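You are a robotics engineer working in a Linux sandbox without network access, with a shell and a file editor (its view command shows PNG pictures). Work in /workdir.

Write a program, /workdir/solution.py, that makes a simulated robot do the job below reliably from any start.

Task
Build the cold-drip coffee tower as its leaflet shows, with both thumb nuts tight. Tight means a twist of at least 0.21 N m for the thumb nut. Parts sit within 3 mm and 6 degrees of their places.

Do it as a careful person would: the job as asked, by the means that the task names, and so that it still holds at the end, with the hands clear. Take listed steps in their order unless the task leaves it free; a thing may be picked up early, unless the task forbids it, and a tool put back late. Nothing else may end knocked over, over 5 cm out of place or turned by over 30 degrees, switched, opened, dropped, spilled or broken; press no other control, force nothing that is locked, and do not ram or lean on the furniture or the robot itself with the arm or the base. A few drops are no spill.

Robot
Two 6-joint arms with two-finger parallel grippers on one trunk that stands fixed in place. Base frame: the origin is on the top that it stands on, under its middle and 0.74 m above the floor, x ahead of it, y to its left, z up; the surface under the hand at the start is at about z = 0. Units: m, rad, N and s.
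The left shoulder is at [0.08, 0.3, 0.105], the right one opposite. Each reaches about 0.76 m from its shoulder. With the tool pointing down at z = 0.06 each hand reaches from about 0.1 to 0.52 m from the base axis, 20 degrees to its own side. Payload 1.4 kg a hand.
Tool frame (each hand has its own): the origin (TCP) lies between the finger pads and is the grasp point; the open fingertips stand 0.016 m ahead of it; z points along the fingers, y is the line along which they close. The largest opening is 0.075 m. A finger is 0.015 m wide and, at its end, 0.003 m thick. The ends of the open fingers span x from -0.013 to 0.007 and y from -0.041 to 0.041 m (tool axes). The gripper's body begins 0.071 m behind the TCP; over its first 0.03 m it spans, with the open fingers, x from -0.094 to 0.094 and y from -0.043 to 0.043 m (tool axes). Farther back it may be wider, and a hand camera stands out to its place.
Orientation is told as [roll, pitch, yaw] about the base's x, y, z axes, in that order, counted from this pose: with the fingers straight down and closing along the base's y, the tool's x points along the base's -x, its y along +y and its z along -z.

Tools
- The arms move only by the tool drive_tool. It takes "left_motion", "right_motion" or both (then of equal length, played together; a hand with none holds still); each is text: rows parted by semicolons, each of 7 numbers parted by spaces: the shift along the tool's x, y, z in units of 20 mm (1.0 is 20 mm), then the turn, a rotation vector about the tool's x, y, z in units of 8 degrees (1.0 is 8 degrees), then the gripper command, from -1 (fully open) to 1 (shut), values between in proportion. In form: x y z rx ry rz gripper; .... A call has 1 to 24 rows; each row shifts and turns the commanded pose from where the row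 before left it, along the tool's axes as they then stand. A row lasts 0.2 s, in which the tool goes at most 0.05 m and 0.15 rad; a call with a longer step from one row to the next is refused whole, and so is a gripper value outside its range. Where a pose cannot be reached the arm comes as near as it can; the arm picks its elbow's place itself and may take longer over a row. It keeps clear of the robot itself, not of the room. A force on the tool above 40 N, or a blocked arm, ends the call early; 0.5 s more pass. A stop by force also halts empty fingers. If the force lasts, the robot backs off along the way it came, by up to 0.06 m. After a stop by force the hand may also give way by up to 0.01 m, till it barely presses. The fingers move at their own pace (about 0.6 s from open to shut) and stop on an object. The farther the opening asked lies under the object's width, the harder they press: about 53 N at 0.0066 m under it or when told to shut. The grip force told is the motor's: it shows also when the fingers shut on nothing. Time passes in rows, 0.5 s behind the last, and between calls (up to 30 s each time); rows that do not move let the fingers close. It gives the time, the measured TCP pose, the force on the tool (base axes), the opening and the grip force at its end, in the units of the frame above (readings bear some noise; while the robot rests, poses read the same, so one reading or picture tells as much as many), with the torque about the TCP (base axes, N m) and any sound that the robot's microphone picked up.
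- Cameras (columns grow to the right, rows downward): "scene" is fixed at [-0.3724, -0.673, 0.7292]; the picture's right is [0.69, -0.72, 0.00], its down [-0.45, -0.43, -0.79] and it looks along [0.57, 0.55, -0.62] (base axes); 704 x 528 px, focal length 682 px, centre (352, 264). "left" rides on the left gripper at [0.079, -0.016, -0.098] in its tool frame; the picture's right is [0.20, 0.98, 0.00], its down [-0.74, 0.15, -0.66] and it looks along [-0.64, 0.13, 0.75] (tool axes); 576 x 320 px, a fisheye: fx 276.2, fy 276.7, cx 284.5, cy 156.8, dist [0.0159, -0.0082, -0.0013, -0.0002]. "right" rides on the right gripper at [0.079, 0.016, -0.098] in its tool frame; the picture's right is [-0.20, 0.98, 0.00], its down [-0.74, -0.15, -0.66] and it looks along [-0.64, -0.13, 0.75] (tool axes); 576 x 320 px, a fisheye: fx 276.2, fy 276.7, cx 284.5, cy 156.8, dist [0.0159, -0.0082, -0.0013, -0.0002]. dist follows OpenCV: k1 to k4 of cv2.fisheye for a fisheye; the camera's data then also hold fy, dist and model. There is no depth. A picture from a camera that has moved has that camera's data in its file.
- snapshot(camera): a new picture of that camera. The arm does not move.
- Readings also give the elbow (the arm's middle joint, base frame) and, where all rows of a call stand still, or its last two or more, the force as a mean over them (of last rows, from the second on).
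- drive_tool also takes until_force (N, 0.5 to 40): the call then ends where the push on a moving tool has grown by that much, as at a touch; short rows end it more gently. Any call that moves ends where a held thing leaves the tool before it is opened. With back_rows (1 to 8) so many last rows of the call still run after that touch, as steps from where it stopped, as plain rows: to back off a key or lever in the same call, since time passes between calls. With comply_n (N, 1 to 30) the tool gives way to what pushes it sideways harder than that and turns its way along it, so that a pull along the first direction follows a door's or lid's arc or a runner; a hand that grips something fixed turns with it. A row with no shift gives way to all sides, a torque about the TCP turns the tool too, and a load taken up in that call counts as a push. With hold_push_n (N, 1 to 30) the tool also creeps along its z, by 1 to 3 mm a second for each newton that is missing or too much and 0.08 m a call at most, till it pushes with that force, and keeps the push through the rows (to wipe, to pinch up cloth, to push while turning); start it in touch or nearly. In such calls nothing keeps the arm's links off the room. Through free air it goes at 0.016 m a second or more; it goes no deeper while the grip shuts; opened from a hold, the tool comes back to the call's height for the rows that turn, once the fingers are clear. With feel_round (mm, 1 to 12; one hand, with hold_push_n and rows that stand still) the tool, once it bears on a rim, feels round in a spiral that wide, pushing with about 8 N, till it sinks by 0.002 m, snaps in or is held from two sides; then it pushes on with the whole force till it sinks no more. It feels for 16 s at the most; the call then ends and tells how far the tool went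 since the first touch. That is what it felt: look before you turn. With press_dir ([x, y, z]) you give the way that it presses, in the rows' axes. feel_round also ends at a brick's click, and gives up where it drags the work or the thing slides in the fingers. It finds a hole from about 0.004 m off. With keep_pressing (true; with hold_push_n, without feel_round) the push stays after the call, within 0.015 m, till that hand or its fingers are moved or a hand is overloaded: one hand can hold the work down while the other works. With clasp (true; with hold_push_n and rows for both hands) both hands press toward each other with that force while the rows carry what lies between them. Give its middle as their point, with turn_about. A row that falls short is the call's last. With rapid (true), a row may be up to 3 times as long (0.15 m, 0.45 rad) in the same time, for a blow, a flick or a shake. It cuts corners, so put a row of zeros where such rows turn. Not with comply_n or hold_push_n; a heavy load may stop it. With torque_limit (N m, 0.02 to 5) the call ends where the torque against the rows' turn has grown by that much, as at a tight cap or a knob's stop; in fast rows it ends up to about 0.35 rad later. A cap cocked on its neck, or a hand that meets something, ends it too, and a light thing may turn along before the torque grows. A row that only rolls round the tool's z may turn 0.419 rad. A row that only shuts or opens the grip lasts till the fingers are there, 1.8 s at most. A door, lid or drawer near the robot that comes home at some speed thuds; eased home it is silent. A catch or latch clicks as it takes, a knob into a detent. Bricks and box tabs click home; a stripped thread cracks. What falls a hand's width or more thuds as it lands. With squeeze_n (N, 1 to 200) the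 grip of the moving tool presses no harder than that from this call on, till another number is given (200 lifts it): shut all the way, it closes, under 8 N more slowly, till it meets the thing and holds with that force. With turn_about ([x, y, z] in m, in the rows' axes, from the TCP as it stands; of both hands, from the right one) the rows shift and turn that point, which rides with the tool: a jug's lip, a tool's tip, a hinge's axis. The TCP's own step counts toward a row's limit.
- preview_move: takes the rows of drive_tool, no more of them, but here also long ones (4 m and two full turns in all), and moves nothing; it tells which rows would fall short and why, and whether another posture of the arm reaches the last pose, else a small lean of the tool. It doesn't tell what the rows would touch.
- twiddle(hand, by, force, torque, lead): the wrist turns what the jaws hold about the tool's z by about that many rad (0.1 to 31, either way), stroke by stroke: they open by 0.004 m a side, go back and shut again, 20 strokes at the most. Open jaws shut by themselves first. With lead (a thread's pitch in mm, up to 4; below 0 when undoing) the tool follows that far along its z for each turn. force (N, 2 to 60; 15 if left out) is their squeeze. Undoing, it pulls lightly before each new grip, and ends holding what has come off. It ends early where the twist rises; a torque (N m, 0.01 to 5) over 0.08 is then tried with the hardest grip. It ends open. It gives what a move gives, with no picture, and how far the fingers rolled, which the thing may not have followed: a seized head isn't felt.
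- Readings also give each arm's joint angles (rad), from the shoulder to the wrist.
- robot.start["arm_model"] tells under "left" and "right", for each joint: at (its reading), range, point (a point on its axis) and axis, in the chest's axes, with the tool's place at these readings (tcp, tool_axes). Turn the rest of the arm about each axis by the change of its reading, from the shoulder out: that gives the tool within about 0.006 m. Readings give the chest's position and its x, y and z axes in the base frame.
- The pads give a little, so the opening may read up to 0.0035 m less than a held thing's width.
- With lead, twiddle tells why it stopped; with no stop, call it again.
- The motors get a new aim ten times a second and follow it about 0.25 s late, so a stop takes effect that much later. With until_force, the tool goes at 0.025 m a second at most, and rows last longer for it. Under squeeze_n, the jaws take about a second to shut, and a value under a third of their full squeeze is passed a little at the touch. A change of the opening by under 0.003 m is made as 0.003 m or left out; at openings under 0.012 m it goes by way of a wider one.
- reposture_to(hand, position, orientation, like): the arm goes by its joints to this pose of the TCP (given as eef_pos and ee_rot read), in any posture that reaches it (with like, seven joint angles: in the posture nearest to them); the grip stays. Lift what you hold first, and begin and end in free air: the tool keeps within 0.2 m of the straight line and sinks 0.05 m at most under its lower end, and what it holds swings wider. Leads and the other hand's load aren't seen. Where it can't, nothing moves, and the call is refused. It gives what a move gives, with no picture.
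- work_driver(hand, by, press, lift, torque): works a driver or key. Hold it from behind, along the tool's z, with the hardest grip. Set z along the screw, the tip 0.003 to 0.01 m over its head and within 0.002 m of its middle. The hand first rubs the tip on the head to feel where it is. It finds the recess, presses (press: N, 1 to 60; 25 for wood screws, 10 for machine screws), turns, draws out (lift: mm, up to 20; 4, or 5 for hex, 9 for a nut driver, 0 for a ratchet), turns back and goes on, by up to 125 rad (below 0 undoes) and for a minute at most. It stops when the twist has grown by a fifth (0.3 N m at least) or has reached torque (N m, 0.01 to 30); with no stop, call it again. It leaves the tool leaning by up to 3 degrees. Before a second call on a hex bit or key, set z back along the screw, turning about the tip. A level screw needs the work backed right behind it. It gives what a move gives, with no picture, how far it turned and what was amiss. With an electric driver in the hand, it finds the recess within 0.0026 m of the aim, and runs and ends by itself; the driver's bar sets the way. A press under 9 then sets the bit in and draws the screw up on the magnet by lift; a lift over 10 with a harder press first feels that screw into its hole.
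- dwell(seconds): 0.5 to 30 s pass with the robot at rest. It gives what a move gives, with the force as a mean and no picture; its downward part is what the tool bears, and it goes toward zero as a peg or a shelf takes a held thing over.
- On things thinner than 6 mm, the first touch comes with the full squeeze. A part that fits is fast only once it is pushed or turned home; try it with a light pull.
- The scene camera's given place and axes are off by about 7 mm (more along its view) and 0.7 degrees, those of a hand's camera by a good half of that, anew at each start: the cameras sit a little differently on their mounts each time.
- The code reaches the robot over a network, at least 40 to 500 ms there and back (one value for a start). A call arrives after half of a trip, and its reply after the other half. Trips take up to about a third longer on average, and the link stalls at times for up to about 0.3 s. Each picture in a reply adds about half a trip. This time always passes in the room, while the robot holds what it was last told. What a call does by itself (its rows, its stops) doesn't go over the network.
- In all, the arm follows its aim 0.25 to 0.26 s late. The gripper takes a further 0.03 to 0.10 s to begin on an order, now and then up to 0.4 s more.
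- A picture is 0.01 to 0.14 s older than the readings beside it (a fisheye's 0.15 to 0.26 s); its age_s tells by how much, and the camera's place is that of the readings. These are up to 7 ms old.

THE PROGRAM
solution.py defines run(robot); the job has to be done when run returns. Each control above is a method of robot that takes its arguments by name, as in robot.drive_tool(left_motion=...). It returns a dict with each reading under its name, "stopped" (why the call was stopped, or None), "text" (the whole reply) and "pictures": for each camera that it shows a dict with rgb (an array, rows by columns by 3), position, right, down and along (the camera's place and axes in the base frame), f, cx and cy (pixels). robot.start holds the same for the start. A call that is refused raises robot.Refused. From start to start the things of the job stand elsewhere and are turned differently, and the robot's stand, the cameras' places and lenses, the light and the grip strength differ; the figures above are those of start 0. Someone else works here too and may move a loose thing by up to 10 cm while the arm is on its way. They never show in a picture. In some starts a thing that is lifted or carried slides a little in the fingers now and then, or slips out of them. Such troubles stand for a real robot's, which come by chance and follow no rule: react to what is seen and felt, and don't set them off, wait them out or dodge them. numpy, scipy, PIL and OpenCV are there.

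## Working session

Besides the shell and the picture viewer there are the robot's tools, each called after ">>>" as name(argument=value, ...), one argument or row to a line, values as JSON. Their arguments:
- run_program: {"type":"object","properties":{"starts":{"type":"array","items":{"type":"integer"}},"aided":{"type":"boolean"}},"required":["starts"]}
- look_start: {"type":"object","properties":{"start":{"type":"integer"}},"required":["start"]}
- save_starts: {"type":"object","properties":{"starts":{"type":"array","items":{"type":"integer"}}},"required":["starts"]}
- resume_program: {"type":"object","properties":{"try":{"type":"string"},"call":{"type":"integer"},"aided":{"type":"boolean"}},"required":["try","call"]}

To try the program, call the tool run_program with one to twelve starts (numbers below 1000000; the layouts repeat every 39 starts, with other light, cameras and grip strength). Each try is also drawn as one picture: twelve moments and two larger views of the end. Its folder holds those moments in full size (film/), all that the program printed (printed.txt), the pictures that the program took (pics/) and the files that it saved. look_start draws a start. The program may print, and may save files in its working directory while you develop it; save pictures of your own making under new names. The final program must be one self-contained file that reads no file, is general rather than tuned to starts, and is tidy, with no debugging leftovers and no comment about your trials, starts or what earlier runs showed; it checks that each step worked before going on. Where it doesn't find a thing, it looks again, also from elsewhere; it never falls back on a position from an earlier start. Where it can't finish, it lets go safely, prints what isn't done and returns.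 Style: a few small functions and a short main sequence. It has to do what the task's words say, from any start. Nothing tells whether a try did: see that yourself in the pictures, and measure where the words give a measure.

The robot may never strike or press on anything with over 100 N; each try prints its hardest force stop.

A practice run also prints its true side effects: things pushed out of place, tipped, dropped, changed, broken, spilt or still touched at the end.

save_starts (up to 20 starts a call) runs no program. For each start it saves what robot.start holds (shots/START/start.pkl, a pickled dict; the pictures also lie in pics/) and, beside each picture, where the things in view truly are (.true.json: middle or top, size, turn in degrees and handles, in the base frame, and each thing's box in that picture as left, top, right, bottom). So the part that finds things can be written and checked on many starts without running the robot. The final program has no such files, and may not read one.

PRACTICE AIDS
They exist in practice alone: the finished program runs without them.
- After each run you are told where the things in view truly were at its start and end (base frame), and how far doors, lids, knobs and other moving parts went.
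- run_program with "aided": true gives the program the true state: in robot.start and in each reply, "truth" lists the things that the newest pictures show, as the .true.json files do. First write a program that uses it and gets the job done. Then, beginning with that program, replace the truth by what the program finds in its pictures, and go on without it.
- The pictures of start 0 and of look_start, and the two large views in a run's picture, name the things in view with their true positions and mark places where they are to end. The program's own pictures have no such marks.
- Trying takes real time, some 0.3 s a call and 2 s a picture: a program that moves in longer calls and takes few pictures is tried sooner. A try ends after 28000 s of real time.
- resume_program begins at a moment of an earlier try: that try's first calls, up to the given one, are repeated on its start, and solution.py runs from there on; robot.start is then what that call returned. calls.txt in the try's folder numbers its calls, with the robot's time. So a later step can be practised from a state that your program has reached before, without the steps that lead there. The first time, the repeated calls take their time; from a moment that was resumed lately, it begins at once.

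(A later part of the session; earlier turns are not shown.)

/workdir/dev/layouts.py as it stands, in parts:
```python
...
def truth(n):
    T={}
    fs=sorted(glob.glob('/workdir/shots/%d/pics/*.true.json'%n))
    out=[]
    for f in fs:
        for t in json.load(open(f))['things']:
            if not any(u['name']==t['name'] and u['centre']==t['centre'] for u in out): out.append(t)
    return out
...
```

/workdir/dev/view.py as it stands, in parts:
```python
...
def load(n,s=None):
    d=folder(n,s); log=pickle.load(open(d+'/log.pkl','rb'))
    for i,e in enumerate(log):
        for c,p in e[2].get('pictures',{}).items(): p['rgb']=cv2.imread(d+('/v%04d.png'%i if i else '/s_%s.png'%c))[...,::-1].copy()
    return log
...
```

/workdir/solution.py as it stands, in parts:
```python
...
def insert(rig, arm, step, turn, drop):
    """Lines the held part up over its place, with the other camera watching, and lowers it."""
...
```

```bash
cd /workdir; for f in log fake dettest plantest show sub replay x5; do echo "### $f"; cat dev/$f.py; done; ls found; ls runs
```

```text
### log


import pickle, time, traceback, json, os
class Logged:
    """dev only: logs every call and keeps the pictures"""
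    def __init__(s,robot):
        s.robot=robot; s.start=robot.start; s.Refused=robot.Refused; s.truth=robot.start.get('truth'); s.t0=time.time()
        s.log=[('start',{},dict(robot.start,pictures={c:dict(p,rgb=None) for c,p in robot.start.get('pictures',{}).items()}),None)]; s.out=open('out.txt','w'); s.clock=0
        for c,p in robot.start.get('pictures',{}).items(): cv2.imwrite('s_%s.png'%c,p['rgb'][...,::-1])
    def say(s,*a): print('[%d t=%.0f r=%.0f]'%(len(s.log)-1,s.clock,time.time()-s.t0),*a,file=s.out,flush=True)
    def __getattr__(s,name):
        def call(**k):
            r=getattr(s.robot,name)(**k); s.truth=r.get('truth',s.truth); s.clock=r.get('clock',s.clock)
            for c,p in r.get('pictures',{}).items(): cv2.imwrite('v%04d.png'%len(s.log),p['rgb'][...,::-1])
            s.log.append((name,k,dict(r,pictures={c:dict(p,rgb=None) for c,p in r.get('pictures',{}).items()}),None))
            ex=[l for l in r['text'].split('\n') if l and not l.startswith(('left_','right_','chest','clock','taken','left joints allow','right joints allow','head pan'))]
            if ex: s.say('   #',name,ex)
            return r
        return call
    def save(s): pickle.dump(s.log,open('log.pkl','wb'))
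KINDS={'tower base':'base','coffee carafe':'carafe','spacer tube':'tube','tower shelf':'shelf','grounds cylinder':'grounds','coffee strainer':'strainer','water flask':'flask','flask lid':'lid','thumb nut':'nut','blue work board':'board','coffee tower leaflet':'leaflet'}
def true_things(truth):
    out=[]
    for t in truth:
        k=KINDS[t['name']]; yaw=t['yaw']*DEG+(np.pi/2 if k in('board','leaflet') else 0)
        out.append(Thing(k,shift(*t['centre'])@spin(2,yaw)@shift(z=-t['size'][2]/2))); out[-1].truth=t
    return out
def run(robot):
    global say, L
    np.set_printoptions(precision=4,suppress=True,linewidth=200)
    L=Logged(robot); say=L.say
    try: main(L)
    except Exception: say(traceback.format_exc())
    L.save()
def tdiff(t):
    "estimate less truth"
    T=[u for u in (L.truth or []) if KINDS[u['name']]==t.kind]
    if not T or t.kind in('board','leaflet'): return ''
    c=carry(t.pose,np.array([[0,0,(t.points[:,2].max())/2]]))[0]; u=min(T,key=lambda u:norm(c-u['centre']))
    return 'err%s tilt %.1f/%s'%(((c-u['centre'])/MM).round(1),np.degrees(np.arccos(min(1,t.pose[2,2]))),u['tilt'])+(' yaw %.1f/%s'%(np.degrees(np.arctan2(t.pose[1,0],t.pose[0,0])),u['yaw']) if t.kind in('base','shelf','nut') else '')
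def mmdeg(p): return (step_of(p)/np.repeat([MM,DEG],3)).round(1).tolist()
FOCUS=[None]
def trace():
    G=globals()
    def wrap(owner,name,after,before=None):
        f=getattr(owner,name) if owner else G[name]
        def g(*a,**k):
            n=len(L.log)
            if before: before(*a,**k)
            r=f(*a,**k)
            if after: after(r,len(L.log)-n,*a,**k)
            return r
        setattr(owner,name,g) if owner else G.__setitem__(name,g)
    def looked(r,n,rig,*arms):
        t=FOCUS[0]; b=rig.one('base'); s=lambda t:'%d/%.2f'%rig.support.get(t,(0,0))
        if t is None: return
        rel=inv(b.pose)@t.pose; near=t.holder is not None and abs(rel[1,3])<.02 and abs(rel[0,3])<.1
        say('  look',''.join(a.name[0] for a in arms),t.kind,s(t),tdiff(t),*(('| at',(rel[:3,3]/MM).round(1),'lean',(rel[:2,2]/DEG).round(1),'yaw %.1f'%np.degrees(np.arctan(rel[1,0]/rel[0,0])) if t.kind=='shelf' else '','| base',s(b),tdiff(b)) if near else ()))
    wrap(Rig,'look',looked)
    wrap(Rig,'creep',lambda r,n,rig,arm,goal,pts,tol:say('  creep',n,'miss',((carry(arm.pose@inv(goal),np.array(pts))-pts)/MM).round(1).tolist()))
    wrap(Rig,'slide',lambda r,n,rig,arm,goal,**k:say('  slide miss',((arm.pose-goal)[:3,3]/MM).round(1),'F',L.log[-1][2][arm.name+'_force']))
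    wrap(Rig,'grip',lambda r,n,rig,arm,o,**k:say('  grip %.1f -> %.1f'%(o/MM,arm.width/MM),L.log[-1][2][arm.name+'_grasp_force']))
    wrap(None,'take',lambda r,n,rig,g:say('  held off plan',mmdeg(g.thing.local@g.pose)),lambda rig,g:(FOCUS.__setitem__(0,g.thing),say('TAKE',g.thing.kind,g.arm.name,'cost %.1f'%g.cost,'at',g.pose[:3,3]/MM,'t %.0f'%np.degrees(np.arccos(-g.pose[2,2])))))
    wrap(None,'insert',None,lambda rig,arm,step,turn,drop,*a:say(' INSERT',step,'drop',drop))
def checkpoint(rig,tag):
    th=rig.things; ref=lambda h:None if h is None else h.name if h in rig.arms else th.index(h)
    pickle.dump(dict(call=len(L.log)-1,cov=rig.covariance,things=[(t.kind,t.local,ref(t.holder),{k:v for k,v in vars(t).items() if k not in('kind','local','holder','solids','points','middle')}) for t in th],
        arms=[{k:(th.index(v) if k=='held' and v else v) for k,v in vars(a).items()} for a in rig.arms]),open('ck_%s.pkl'%tag,'wb')); say('CHECKPOINT',tag)
    L.save()
def restore(robot,d):
    rig=Rig.__new__(Rig); rig.arms=[]
    for v in d['arms']: a=Arm.__new__(Arm); vars(a).update(v); rig.arms.append(a)
    real=globals()['Arm']; it=iter(rig.arms); globals()['Arm']=lambda *a:next(it); Rig.__init__(rig,robot); globals()['Arm']=real
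    rig.covariance=d['cov']; rig.things=[Thing(k,p) for k,p,_,_ in d['things']]
    for t,(_,_,h,x) in zip(rig.things,d['things']): t.holder=None if h is None else rig.arms[h=='right'] if isinstance(h,str) else rig.things[h]; vars(t).update(x)
    for a in rig.arms: a.held=None if a.held is None else rig.things[a.held]
    return rig
def aided_start(robot):
    rig=Rig(robot); views=rig.survey(); rig.covariance=4*calibrate(rig.arms,views)
    for a in rig.arms: a.gains=balance([v for v in views if v.arm is a])
    for t in true_things(robot.start['truth']):
        if t.kind=='board': t.local[2,3]=0
        rig.doubt(t,(2,2,.2,.1,.1,2))
    rig.absorb(views,5); say('; '.join('%s %s'%(t.kind,tdiff(t)) for t in rig.things))
    for a in rig.arms: park(rig,a)
    return rig
### fake
# kinematic stand-in for the robot, to test programs offline (no vision: fit is stubbed)
import sys; sys.path.insert(0,'/workdir/dev')
from plantest import *
from scipy.spatial.transform import Rotation
class Fake:
    class Refused(Exception): pass
    def __init__(s,start):
        s.start=dict(start); s.r={k:v for k,v in start.items() if k!='pictures'}; s.r['clock']=0; s.T={}; s.plan={h:S.shift(.06,.3*k,.105) for h,k in S.SIDES.items()}; s.width=lambda h:0
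        for h in s.plan:
            T=S.shift(*start[h+'_eef_pos']); T[:3,:3]=Rotation.from_euler('xyz',start[h+'_ee_rot']).as_matrix(); s.T[h]=T@S.DOWN
        s.q={h:S.solve(s.plan[h],s.T[h]) for h in s.T}; s.rng=np.random.default_rng(1)
    def drive_tool(s,**k):
        for h in s.T:
            if h+'_motion' not in k: continue
            rows=np.array([r.split() for r in k[h+'_motion'].split(';')],float); assert len(rows)<=24
            d=np.array([7,14,16,14,14,14])*1e-3*(1+.1*s.rng.normal(size=6))
            for r in rows:
                st=r[:6]*np.repeat([.02,8*S.DEG],3)
                assert S.norm(st[:3])<=.05 and S.norm(st[3:])<=.15,'ROW TOO LONG'
                s.T[h]=s.T[h]@S.nudge(st); a=S.solve(s.plan[h],s.T[h]); assert np.isfinite(a).all(); s.q[h]=np.clip(s.q[h],a-d,a+d)
            T=S.frames(s.plan[h],s.q[h])[-1]
            s.r[h+'_eef_pos']=T[:3,3].tolist(); s.r[h+'_ee_rot']=Rotation.from_matrix((T@S.DOWN)[:3,:3]).as_euler('xyz').tolist(); w=(1-rows[-1,6])/2*.075; s.r[h+'_gripper_width']=w if w>1e-4 else s.width(h)
        s.r['clock']+=.2*len(rows)+.8
        return dict(s.r,stopped=None,text='')
    def snapshot(s,camera): s.r['clock']+=.4; return dict(pictures={camera:s.start['pictures'][camera]},text='',stopped=None)
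def faked(n):
    import os; os.makedirs('/tmp/fk',exist_ok=True); os.chdir('/tmp/fk')
    rig=setup(n); F=Fake(rig.robot.start); S.L=rig.robot=S.Logged(F); S.say=S.L.say; S.cv2=types.SimpleNamespace(imwrite=lambda *a:0); S.fit=lambda v,t,s,a,c,**k:(c,{x:(200,.7) for x in t})
    take=S.take
    def tk(rig,g,*a): F.width=lambda h:g.width-.001; return take(rig,g,*a)
    S.take=tk; S.trace()
    for a in rig.arms: rig.follow(a,S.between(a.q,a.q-[0,0,.65,0,0,0])); rig.grip(a,.004)
    for a in rig.arms: S.park(rig,a)
    return rig
if __name__=='__main__':
    rig=faked(int(sys.argv[1]))
    for step in S.STEPS[:9]: S.mount(rig,step); print(step.kind,S.L.clock,time.time()-S.L.t0,len(S.L.log),flush=True)
### dettest
import sys,os; sys.path.insert(0,'/workdir/dev')
from replay import *
def prep(n,s):
    rig,V,log,P=calibrated(n,s); V=V[:28]; rig.covariance=4*P
    for a in rig.arms: a.gains=S.balance([v for v in V if v.arm is a])
    S.L=types.SimpleNamespace(truth=[t for e in log[:46] for t in e[2].get('truth',[])][::-1]); return rig,V
def err(t):
    T=[u for u in S.L.truth if S.KINDS[u['name']]==t.kind]
    if not T: return 999,0
    u=min(T,key=lambda u:S.norm(t.centre-u['centre'])); return S.norm(t.centre-u['centre'])*1e3,np.degrees(np.arccos(min(1,t.pose[2,2])))-u['tilt']
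if __name__=='__main__':
  for a in sys.argv[1:]:
    rig,V=prep(*map(int,a.split(':'))); t0=time.time()
    rig.lost=[S.Thing(k,S.shift()) for k in ['board','leaflet','base']+[s.kind for s in S.STEPS]]; miss=[]
    try: S.search(rig,V)
    except S.Trouble as e: miss=[str(e)]
    P=[t for t in rig.things if t.kind not in S.FIXTURES and err(t)[0]<900]
    D=np.array([min([np.array(u['centre'])-t.centre for u in S.L.truth if S.KINDS[u['name']]==t.kind],key=S.norm) for t in P]); C=np.array([t.centre for t in P])
    A=np.vstack([np.c_[np.eye(3),np.cross(c,np.eye(3))] for c in C]); w=np.ones(len(A))
    for _ in range(5): x=np.linalg.lstsq(A*w[:,None],D.ravel()*w,rcond=None)[0]; R=(D.ravel()-A@x).reshape(-1,3); w=np.repeat(1/np.hypot(.002,S.norm(R,axis=1)),3)
    G={g.thing:g for g in rig.guesses}; lo=min(P,key=lambda t:G[t].support)
    print(a,'%.0fs'%(time.time()-t0),'n%d'%len(rig.things),'2nd',[m for m in miss if m],'gauge %.0f'%(S.norm(D,axis=1).mean()*1e3),'low',lo.kind,'%.2f'%G[lo].support,'leaf %.0f'%err(rig.one('leaflet'))[0],'false %.2f'%max([g.support for g in rig.guesses if g.thing not in rig.things and err(g.thing)[0]>20],default=0),
          ' '.join('%s e%.0f t%.0f s%.2f'%(t.kind,S.norm(r)*1e3,err(t)[1],G[t].support) for t,r in zip(P,R) if S.norm(r)>.003 or abs(err(t)[1])>3),flush=True)
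    os.makedirs('/workdir/found',exist_ok=True); pickle.dump(([(t.kind,t.pose) for t in rig.things],[x.errors for x in rig.arms]),open('/workdir/found/%s.pkl'%a.split(':')[1],'wb'))
### plantest
import sys; sys.path.insert(0,'/workdir/dev')
from layouts import *
def setup(n):
    st=pickle.load(open('/workdir/shots/%d/start.pkl'%n,'rb')); rig=S.Rig(types.SimpleNamespace(start=st))
    try:
        T,E=pickle.load(open('/workdir/found/%d.pkl'%n,'rb'))
        for x,e in zip(rig.arms,E): x.errors=e; x.correct()
        for k,p in T: t=S.Thing(k,p); t.rested=p; rig.doubt(t,[1]*6)
    except FileNotFoundError:
        for t in S.true_things(truth(n)):
            if t.kind=='board': t.local[2,3]=0
            if t.truth['tilt']>1 and t.kind!='board': t.local[2,3]=max(t.local[2,3],.01)
            t.rested=t.pose; rig.doubt(t,[1]*6)
        for a in rig.arms: a.errors[S.STAND][4]=-.016; a.correct()
    return rig
def tag(g): return '%s%.1f t%d%s'%(g.arm.name[0].upper(),g.cost,round(np.degrees(np.arctan2(np.hypot(*g.pose[:2,2])*np.sign(-g.pose[2,0]),-g.pose[2,2]))),' ring' if g.width<.017 else '')
if __name__=='__main__':
  for n in map(int,sys.argv[1:]):
    rig=setup(n); base=rig.one('base'); out=[]; t0=time.time()
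    for step in S.STEPS:
        seat=S.seat_of(rig,step); txt=step.kind[:2]+' '
        for k in range(3):
            loose=[t for t in rig.things if t.kind==step.kind and not t.holder]; g=S.best_grasps(rig,loose,seat)[0]; t=g.thing
            if g.cost<np.inf: txt+=tag(g); break
            try: g,spot=S.detour(rig,loose,seat); txt+='RELAY(%s %.0f) '%(tag(g),np.degrees(np.arccos(spot.pose[2,2]))); g.thing.local=spot.pose
            except S.Trouble: txt+='XXXX'; break
        t.holder=base; t.local=seat.local
        if step.kind=='nut': a,arm,T=S.sweep(rig,t); txt+=' sw%s%d t%d'%(arm.name[0],np.degrees(a),np.degrees(np.arccos(-T[2,2]))); t.local=S.shift(z=-.008)@t.local
        out.append(txt)
    print(n,'%.0fs'%(time.time()-t0),'|'.join(out),flush=True)
### show
import sys,os; sys.path.insert(0,'/workdir/dev')
from view import *
# show.py cols scale run:start:call ...
ims=[];lab=[]
for a in sys.argv[3:]:
    n,s,cs=a.split(':')
    for c in cs.split(','):
        m=cv2.imread(folder(int(n),int(s))+'/v%04d.png'%int(c))[::-1,::-1,::-1]; ims.append((255*(m/255.)**.8).astype('u1')); lab.append('%s:%s'%(s,c))
sheet(ims,int(sys.argv[1]),float(sys.argv[2]),labels=lab)
### sub
def sub(f,a,b):
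    f='/workdir/'+f; s=open(f).read(); assert s.count(a)==1,(f,a,s.count(a)); open(f,'w').write(s.replace(a,b))
### replay
import sys,types,glob,pickle,numpy as np,cv2,time
sys.path.insert(0,'/workdir/dev')
from view import load,sheet,folder
np.set_printoptions(precision=4,suppress=True,linewidth=200)
S=types.ModuleType('S'); sys.modules['S']=S
for f in sorted(glob.glob('/workdir/src/[a-z]_*.py'))+['/workdir/dev/log.py']: exec(compile(open(f).read(),f,'exec'),S.__dict__)
S.say=print
def replay(n,s=None,upto=None):
    d=folder(n,s); log=load(n,s) if n>8 else None
    if log is None:
        log=load(n,s); log[0][2]['pictures']=pickle.load(open('/workdir/shots/%s/start.pkl'%d.split('start')[-1],'rb'))['pictures']
    rig=S.Rig(types.SimpleNamespace(start=log[0][2])); T={a:S.frames(a.plan,a.aim)[-1] for a in rig.arms}; views=[]
    for i,(name,k,r,_) in enumerate(log[1:upto],1):
        if name=='snapshot':
            if k['camera']=='scene': continue
            a=rig.arms[k['camera']=='right']; v=S.View(a,r['pictures'][a.name],rig.arms); v.i=i; v.truth=r.get('truth'); views.append(v)
        elif 'left_eef_pos' in r:
            for a in rig.arms:
                if name=='drive_tool' and a.name+'_motion' in k:
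                    for row in k[a.name+'_motion'].split(';'): T[a]=T[a]@S.nudge(np.array(row.split()[:6],float)*np.repeat([.02,8*S.DEG],3))
                    a.aim=S.solve(a.plan,T[a])
                a.read(r)
    return rig,views,log
def calibrated(n,s):
    rig,views,log=replay(n,s,46); f='/tmp/cal_%d_%d.pkl'%(n,s)
    try: P,E,N=pickle.load(open(f,'rb'))
    except Exception:
        P=S.calibrate(rig.arms,views[:28]); E=[a.errors for a in rig.arms]; N=[v.noise for v in views]; pickle.dump((P,E,N),open(f,'wb'))
    for a,e in zip(rig.arms,E): a.errors=e.copy(); a.correct()
    for v,e in zip(views,N): v.noise=e.copy(); v.locate()
    return rig,views,log,P
def side(v,pose,R=36,z0=-6,z1=86,k=6,grid=True):
    "picture rectified to the limb plane of an axis"
    eye=S.carry(S.inv(pose),v.pose[None,:3,3])[0]; r,z=np.meshgrid(np.arange(-R*k,R*k)/k*1e-3,np.arange(z1*k,z0*k,-1)/k*1e-3)
    a=np.arctan2(eye[1],eye[0])+np.arccos(np.clip(r/np.hypot(*eye[:2]),-1,1))
    uv=v.pixels(S.carry(pose,np.stack([r*np.cos(a),r*np.sin(a),z],-1).reshape(-1,3))).reshape(*r.shape,2).astype('f')
    m=cv2.remap(v.rgb,uv[...,0],uv[...,1],cv2.INTER_CUBIC); m=(255*(m/255.)**.75).astype('u1')
    if grid:
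        for zz in range(-(-z0//5)*5,z1,5):
            for rr in range(-R//5*5+5,R,5): cv2.circle(m,((rr+R)*k,(z1-zz)*k),1+(rr==0 or zz%10==0 and rr%10==0),(255,0,0),-1)
            if zz%10==0: cv2.putText(m,str(zz),(0,(z1-zz)*k+4),0,.4,(255,255,0))
    return m
def overlay(v,things,scene=None,k=2,crop=None,gam=.8):
    v.locate(); o=S.Outline(v,things,scene or things); o.search(4); m=cv2.resize((255*(v.rgb/255.)**gam).astype('u1'),None,fx=k,fy=k,interpolation=cv2.INTER_CUBIC)
    good=((o.strength*np.exp(-o.found**2)).sum(1)>.15)
    for p,g in zip(o.pixels,good): cv2.circle(m,tuple(((p+.5)*k*16-8).round().astype(int)),12,(0,255,0) if g else (255,0,0),-1,cv2.LINE_AA,4)
    if crop is not None:
        c=(v.pixels(np.array([crop[0]]))[0]*k).astype(int); r=crop[1]*k; m=np.pad(m,((r+900,r+900),(r+900,r+900),(0,0)))[c[1]+900:c[1]+900+2*r,c[0]+900:c[0]+900+2*r]
    return np.ascontiguousarray(m[::-1,::-1])
def report(things):
    for t in things:
        if hasattr(t,'truth'):
            c=S.carry(t.pose,np.array([[0,0,t.truth['size'][2]/2]]))[0]; print('  %-8s err'%t.kind,((c-t.truth['centre'])*1e3).round(1),'tilt %.1f/%s'%(np.degrees(np.arccos(t.pose[2,2])),t.truth['tilt']),'yaw %.1f/%s'%(np.degrees(np.arctan2(t.pose[1,0],t.pose[0,0])),t.truth['yaw']) if t.kind in('base','shelf','board','leaflet') else '',getattr(t,'sup',''))
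from scipy.linalg import block_diag
def free_views(n,s,iters=2,verbose=False):
    "camera poses from outlines alone, things held near their true places"
    rig,V,log,P=calibrated(n,s); T=[t for t in S.true_things(log[0][2]['truth']) if t.kind!='leaflet' and t.truth['tilt']<1]; sc=T+[S.Thing('table',np.eye(4))]+[S.Thing('x',t.local@S.shift(z=0),[S.Round('paper',55 if t.kind!='shelf' else 100,-20,80)]) for t in S.true_things(log[0][2]['truth']) if t.truth['tilt']>=1]
    for a in rig.arms: a.gains=S.balance([v for v in V[:28] if v.arm is a])
    T0=[t.local for t in T]; P=block_diag(P*4,*[np.diag(np.array([3e-4,3e-4,1e-5,1e-5,1e-5,.005])**2) for t in T])
    S.fit(V[:28],T,sc,rig.arms,P,rounds=4,noise=2)
    for t,p in zip(T,T0): t.local=p
    for it in range(iters):
        for v in V:
            v.locate()
            if len(S.Outline(v,T,sc).owner)<150: v.n=0; continue
            e=v.arm.errors; sp=np.full(36,1e-7); sp[S.MOUNT]=[.004]*3+[.012]*3 if it==0 else [.002]*3+[.005]*3
            C,sup=S.fit([v],T,sc,[v.arm],np.diag(np.r_[sp,np.full(6*len(T),1e-7)]**2),rounds=4); v.locate(); cam=v.pose; v.arm.errors=e; v.C=C[S.MOUNT,S.MOUNT]
            r,m=v.joints[v.arm]; v.noise=S.solve(v.arm.stand,cam@S.inv(v.arm.camera))-r-m@e[:24]; v.locate(); v.n=sum(a*b for a,b in sup.values()); v.sup=v.n/sum(a for a,b in sup.values())
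        S.fit([v for v in V if v.n],T,sc,[],np.diag(np.tile([1e-4,1e-4,1e-6,1e-6,1e-6,.002],len(T))**2),rounds=1,noise=3)
    return rig,V,T,sc
def plane(v,pose,z,R=45,k=6,cx=0,RY=None):
    RY=RY or R; x,y=np.meshgrid(np.arange(-R*k,R*k)/k+cx,np.arange(RY*k,-RY*k,-1)/k)
    uv=v.pixels(S.carry(pose,np.stack([x,y,z+0*x],-1).reshape(-1,3)*1e-3)).reshape(*x.shape,2).astype('f')
    m=cv2.remap(v.rgb,uv[...,0],uv[...,1],cv2.INTER_CUBIC); m=(255*(m/255.)**.7).astype('u1')
    for yy in range(-RY//5*5+5,RY,5):
        for xx in range(-(-(cx-R)//5)*5,cx+R,5): cv2.circle(m,((xx+R-cx)*k,(RY-yy)*k),1+(xx==0 or yy==0),(255,0,0),-1)
    return m
### x5
def main(robot):
    Rig(robot).survey()
1.pkl
16.pkl
20.pkl
22.pkl
23.pkl
24.pkl
3.pkl
34.pkl
4.pkl
5.pkl
6.pkl
9.pkl
003_start0
004_start0
005_start0
006_start0
007_start35
008_start17
008_start2
008_start22
008_start9
009_start0
009_start35
010_start35
011_start0
011_start12
011_start35
012_start0
012_start35
013_start12
013_start35
014_start1
014_start11
014_start16
014_start20
014_start23
014_start24
014_start3
014_start34
014_start36
014_start4
014_start5
014_start6
```

```bash
cd /workdir; export OMP_NUM_THREADS=1 OPENBLAS_NUM_THREADS=1; (python dev/dettest.py 8:9 14:34 14:11 > /tmp/d1.txt 2>&1 &  python dev/dettest.py 14:20 14:36 14:24 > /tmp/d2.txt 2>&1; wait); cat /tmp/d1.txt /tmp/d2.txt
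```

```text
8:9 100s n16 2nd [] gauge 8 low nut 0.61 leaf 10 false 0.00 nut e2 t49 s0.61
14:34 77s n16 2nd [] gauge 8 low nut 0.59 leaf 15 false 0.00 nut e2 t42 s0.59
14:11 80s n16 2nd [] gauge 13 low flask 0.52 leaf 18 false 0.00 flask e18 t178 s0.52
14:20 107s n16 2nd [] gauge 5 low nut 0.57 leaf 11 false 0.28 
14:36 78s n16 2nd [] gauge 10 low flask 0.61 leaf 7 false 0.44 
14:24 67s n16 2nd [] gauge 12 low strainer 0.57 leaf 22 false 0.00 
```

```bash
cd /workdir; export OMP_NUM_THREADS=1 OPENBLAS_NUM_THREADS=1; cat dev/layouts.py dev/view.py; python - <<'E'
import sys; sys.path.insert(0,'/workdir/dev')
from layouts import *
for n in 9,34,20,37,11:
    for t in truth(n):
        if t['name'] in('thumb nut','water flask'): print(n,t['name'],t['centre'],t['size'],t['tilt'],t['yaw'])
    try:
      T,E=pickle.load(open('/workdir/found/%d.pkl'%n,'rb'))
      for k,p in T:
        if k in('nut','flask'): print('   ',k,p[:3,3],p[:3,2],np.degrees(np.arccos(p[2,2])))
    except Exception as e: print(e)
E
```

```text
import sys,json,glob; sys.path.insert(0,'/workdir/dev')
from replay import *
def truth(n):
    T={}
    fs=sorted(glob.glob('/workdir/shots/%d/pics/*.true.json'%n))
    out=[]
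    for f in fs:
        for t in json.load(open(f))['things']:
            if not any(u['name']==t['name'] and u['centre']==t['centre'] for u in out): out.append(t)
    return out
if __name__=='__main__':
    ims=[]
    for n in range(39):
        if n==30: continue
        m=np.full((215,400,3),235,'u1'); P=lambda x,y:(int(200-y*290),int(205-x*290))
        T=S.true_things(truth(n))
        for t in sorted(T,key=lambda t:t.kind!='board'):
            col={'board':(150,180,220),'base':(140,80,40),'carafe':(255,140,0),'tube':(0,0,0),'shelf':(190,120,70),'grounds':(0,180,180),'strainer':(120,120,120),'flask':(0,80,255),'lid':(120,0,0),'nut':(200,180,0),'leaflet':(255,255,255)}[t.kind]
            for s in t.solids[:3]:
                p=S.carry(t.pose,s.points); cv2.fillConvexPoly(m,cv2.convexHull(np.array([P(*q[:2]) for q in p])),col)
            if t.truth['tilt']>2 and t.kind!='leaflet': cv2.putText(m,str(int(t.truth['tilt'])),P(*t.truth['centre'][:2]),0,.45,(255,0,0),1)
        for y in(.3,-.3): cv2.circle(m,P(.06,y),6,(0,0,0),1)
        cv2.putText(m,'%d (%d)'%(n,len(T)),(3,16),0,.55,(0,0,0),2); ims.append(m)
    sheet(ims[:20],4,path='/tmp/a.png'); sheet(ims[20:],4,path='/tmp/b.png')
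import pickle,sys,glob,numpy as np,cv2
def folder(n,s=None): return sorted(glob.glob('/workdir/runs/%03d_%s'%(n,'*' if s is None else 'start%d'%s)))[0]
def load(n,s=None):
    d=folder(n,s); log=pickle.load(open(d+'/log.pkl','rb'))
    for i,e in enumerate(log):
        for c,p in e[2].get('pictures',{}).items(): p['rgb']=cv2.imread(d+('/v%04d.png'%i if i else '/s_%s.png'%c))[...,::-1].copy()
    return log
def shots(log):
    out=[];r=log[0][2]
    for i,e in enumerate(log):
        if 'left_eef_pos' in e[2]: r=e[2]
        if e[0]=='snapshot': c=e[1]['camera']; out.append(dict(i=i,cam=c,pic=e[2]['pictures'][c],r=r,truth=e[2].get('truth'),cmd=e[3]))
    return out
def sheet(ims,cols,scale=1,path='/tmp/m.png',labels=None):
    ims=[cv2.resize(np.ascontiguousarray(m),None,fx=scale,fy=scale,interpolation=cv2.INTER_CUBIC if scale>1 else cv2.INTER_AREA) for m in ims]
    H=max(m.shape[0] for m in ims);W=max(m.shape[1] for m in ims)
    S=np.zeros((H*(-(-len(ims)//cols)),W*cols,3),np.uint8)
    for i,m in enumerate(ims):
        if m.ndim==2: m=np.dstack([m]*3)
        if labels is not None: cv2.putText(m,str(labels[i]),(3,16),0,.55,(255,255,0),2)
        S[i//cols*H:i//cols*H+m.shape[0],i%cols*W:i%cols*W+m.shape[1]]=m
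    cv2.imwrite(path,S[...,::-1])
9 water flask [0.173, 0.22, 0.05] [0.058, 0.058, 0.079] 0 -89.0
9 thumb nut [0.187, 0.086, 0.017] [0.028, 0.028, 0.014] 0 -66.0
9 thumb nut [0.507, -0.146, 0.012] [0.028, 0.028, 0.014] 54 39.0
    flask [0.1751 0.2259 0.0101] [-0.0005  0.001   1.    ] 0.06700300552992987
    nut [0.1904 0.0915 0.0102] [0.0012 0.0004 1.    ] 0.07461970648639576
    nut [ 0.5208 -0.1353  0.0137] [-0.9515 -0.2012 -0.2328] 103.46441932759244
34 water flask [0.488, -0.216, 0.05] [0.058, 0.058, 0.079] 0 -101.0
34 thumb nut [0.389, -0.194, 0.017] [0.028, 0.028, 0.014] 0 37.0
34 thumb nut [0.506, 0.021, 0.012] [0.028, 0.028, 0.014] 56 95.0
    flask [ 0.495  -0.2066  0.0105] [-0.0002  0.0005  1.    ] 0.0307989011650247
    nut [ 0.3952 -0.1867  0.01  ] [-0.0009  0.0003  1.    ] 0.05724717289265108
    nut [0.515  0.03   0.0121] [-0.9718  0.1839 -0.1475] 98.48267345177491
20 water flask [0.488, 0.078, 0.05] [0.058, 0.058, 0.079] 0 -43.0
20 thumb nut [0.304, -0.308, 0.017] [0.028, 0.028, 0.014] 0 -93.0
20 thumb nut [0.159, -0.151, 0.012] [0.028, 0.028, 0.014] 53 80.0
    flask [0.4911 0.0742 0.0124] [-0.0021 -0.0004  1.    ] 0.12035951012858198
    nut [ 0.303  -0.3107  0.0124] [-0.0009  0.0005  1.    ] 0.057159478143641904
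    nut [ 0.1646 -0.1525  0.0105] [-0.7908 -0.0275  0.6114] 52.30747159633435
37 water flask [0.434, -0.376, 0.05] [0.058, 0.058, 0.079] 0 -135.0
37 thumb nut [0.341, -0.427, 0.017] [0.028, 0.028, 0.014] 0 -20.0
37 thumb nut [0.162, -0.456, 0.012] [0.028, 0.028, 0.014] 47 -105.0
[Errno 2] No such file or directory: '/workdir/found/37.pkl'
11 water flask [0.393, -0.09, 0.051] [0.058, 0.058, 0.079] 0 -91.0
11 thumb nut [0.164, -0.076, 0.017] [0.028, 0.028, 0.014] 0 -80.0
11 thumb nut [0.335, -0.068, 0.017] [0.028, 0.028, 0.014] 0 -13.0
    flask [ 0.3841 -0.0822  0.1104] [ 0.0435 -0.0013 -0.9991] 177.5037924882563
    nut [ 0.1561 -0.0734  0.0116] [0.0009 0.0001 1.    ] 0.050847490164631026
    nut [ 0.3268 -0.062   0.0116] [-0.0005 -0.0003  1.    ] 0.031780588373959355
```

```bash
cd /workdir; cat dev/x3.py dev/x4.py; ls runs/013_start12 | grep -v png; tail -5 runs/013_start12/calls.txt; du -sh runs; df -h . | tail -1
```

```text
def main(robot):
    trace(); rig=aided_start(robot)
    for i,step in enumerate(STEPS[:9]):
        checkpoint(rig,i); mount(rig,step)
    checkpoint(rig,9)
def longest(good):
    """The start and length of the longest unbroken run in a cycle."""
    lengths = [np.argmin(np.r_[np.roll(good, -i), False]) for i in range(len(good))]
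    return np.argmax(lengths), np.max(lengths)
CLOCK = spin(2, -np.arange(0, 360, 5) * DEG)
def sweeps(rig, arm, place, poses, nut=None):
    tools = place @ CLOCK @ poses[:, None]
    ease = tighter(lone_space(rig, arm, .0276, .042, skip=nut), tools, np.full(tools.shape[:-2], 9.))
    return [longest(each > .5) for each in ease]
def state(rig, arm, tag):
    r = [e[2] for e in L.log if 'left_force' in e[2]][-1]; T = L.truth or []
    n = min([t for t in T if t['name'] == 'thumb nut'], key=lambda t: -t['centre'][2], default=None); b = [t for t in T if t['name'] == 'tower base']
    say(tag, 'w %.1f' % (arm.width / MM), r[arm.name + '_grasp_force'], 'F', r[arm.name + '_force'], 'M', r[arm.name + '_wrist_torque'], 'lead', ((arm.aim - arm.reading) * 1e3).round().tolist(),
        '| nut', n and (n['centre'], n['yaw'], n['tilt']), 'base', b and (b[0]['centre'], b[0]['yaw'], b[0]['tilt']))
def nut_on(rig, step, strokes):
    g = choose_grasp(rig, [t for t in rig.things if t.kind == 'nut' and not t.holder], step); take(rig, g); arm, nut, base = g.arm, g.thing, rig.one('base')
    (i, n), = sweeps(rig, arm, seat(rig, step), inv(nut.local)[None]); say('first sweep', n * 5)
    insert(rig, arm, step, CLOCK[i], 0.); state(rig, arm, 'set')
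    def stroke(start, angle, pitch, **k):
        a = np.linspace(0, angle, 40)
        rig.follow(arm, solve(arm.stand, start @ shift(z=-pitch * a / 2 / np.pi) @ spin(2, -a) @ inv(start) @ arm.pose), free=False, **k)
    here = lambda: base.pose @ shift(step.x * MM, 0, (inv(base.pose) @ nut.pose)[2, 3])
    stroke(here(), (n - 1) * 5 * DEG, .003, pace=.7); rig.doubt(nut, SLIPPED, inv(nut.local)); rig.doubt(base, JOGGED); rig.look(*rig.arms); state(rig, arm, 'turned')
    pose = here(); rig.grip(arm, .042); arm.held, nut.holder, nut.local = None, base, inv(base.pose) @ pose; rig.doubt(nut, (.3, .3, 1, 1, 1, .5), fresh=True); rig.doubt(base, JOGGED); rig.look(*rig.arms); state(rig, arm, 'let go')
    checkpoint(rig, 'n%d' % step.x)
    poses = np.array([shift(z=.0115) @ pointing(0, t * DEG) @ shift(MM, 0, -.01) for t in range(30, 75, 5)])
    runs = sweeps(rig, arm, here(), poses, nut); say('sweeps', [5 * int(r[1]) for r in runs]); j = np.argmax([r[1] for r in runs]); i, n = runs[j]
    for k in range(strokes):
        goal = lambda: here() @ CLOCK[i] @ poses[j]
        rig.slide(arm, goal(), pace=1.2)
        rig.look(arm); rig.creep(arm, goal(), [goal()[:3, 3]], .001)
        rig.grip(arm, 0, squeeze_n=15); state(rig, arm, 'shut %d' % k)
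        stroke(here(), (n - 1) * 5 * DEG, .00125); 
        rig.doubt(nut, (.05, .05, .7, .1, .1, .1)); rig.doubt(base, JOGGED); rig.look(arm); state(rig, arm, 'turned %d' % k)
        rig.grip(arm, .042); rig.doubt(base, JOGGED)
def main(robot):
    trace(); rig = aided_start(robot); nut_on(rig, Step('nut', -75, 216.5, 219, 0, None), 10)
calls.txt
ck_n-75.pkl
film
log.pkl
out.txt
printed.txt
solution.py
161 291.2 s drive_tool
162 293.1 s drive_tool
163 298.1 s drive_tool
164 298.3 s snapshot
165 300.2 s drive_tool
445M	runs
/dev/vda        252G  2.3G   79G   3% /
```

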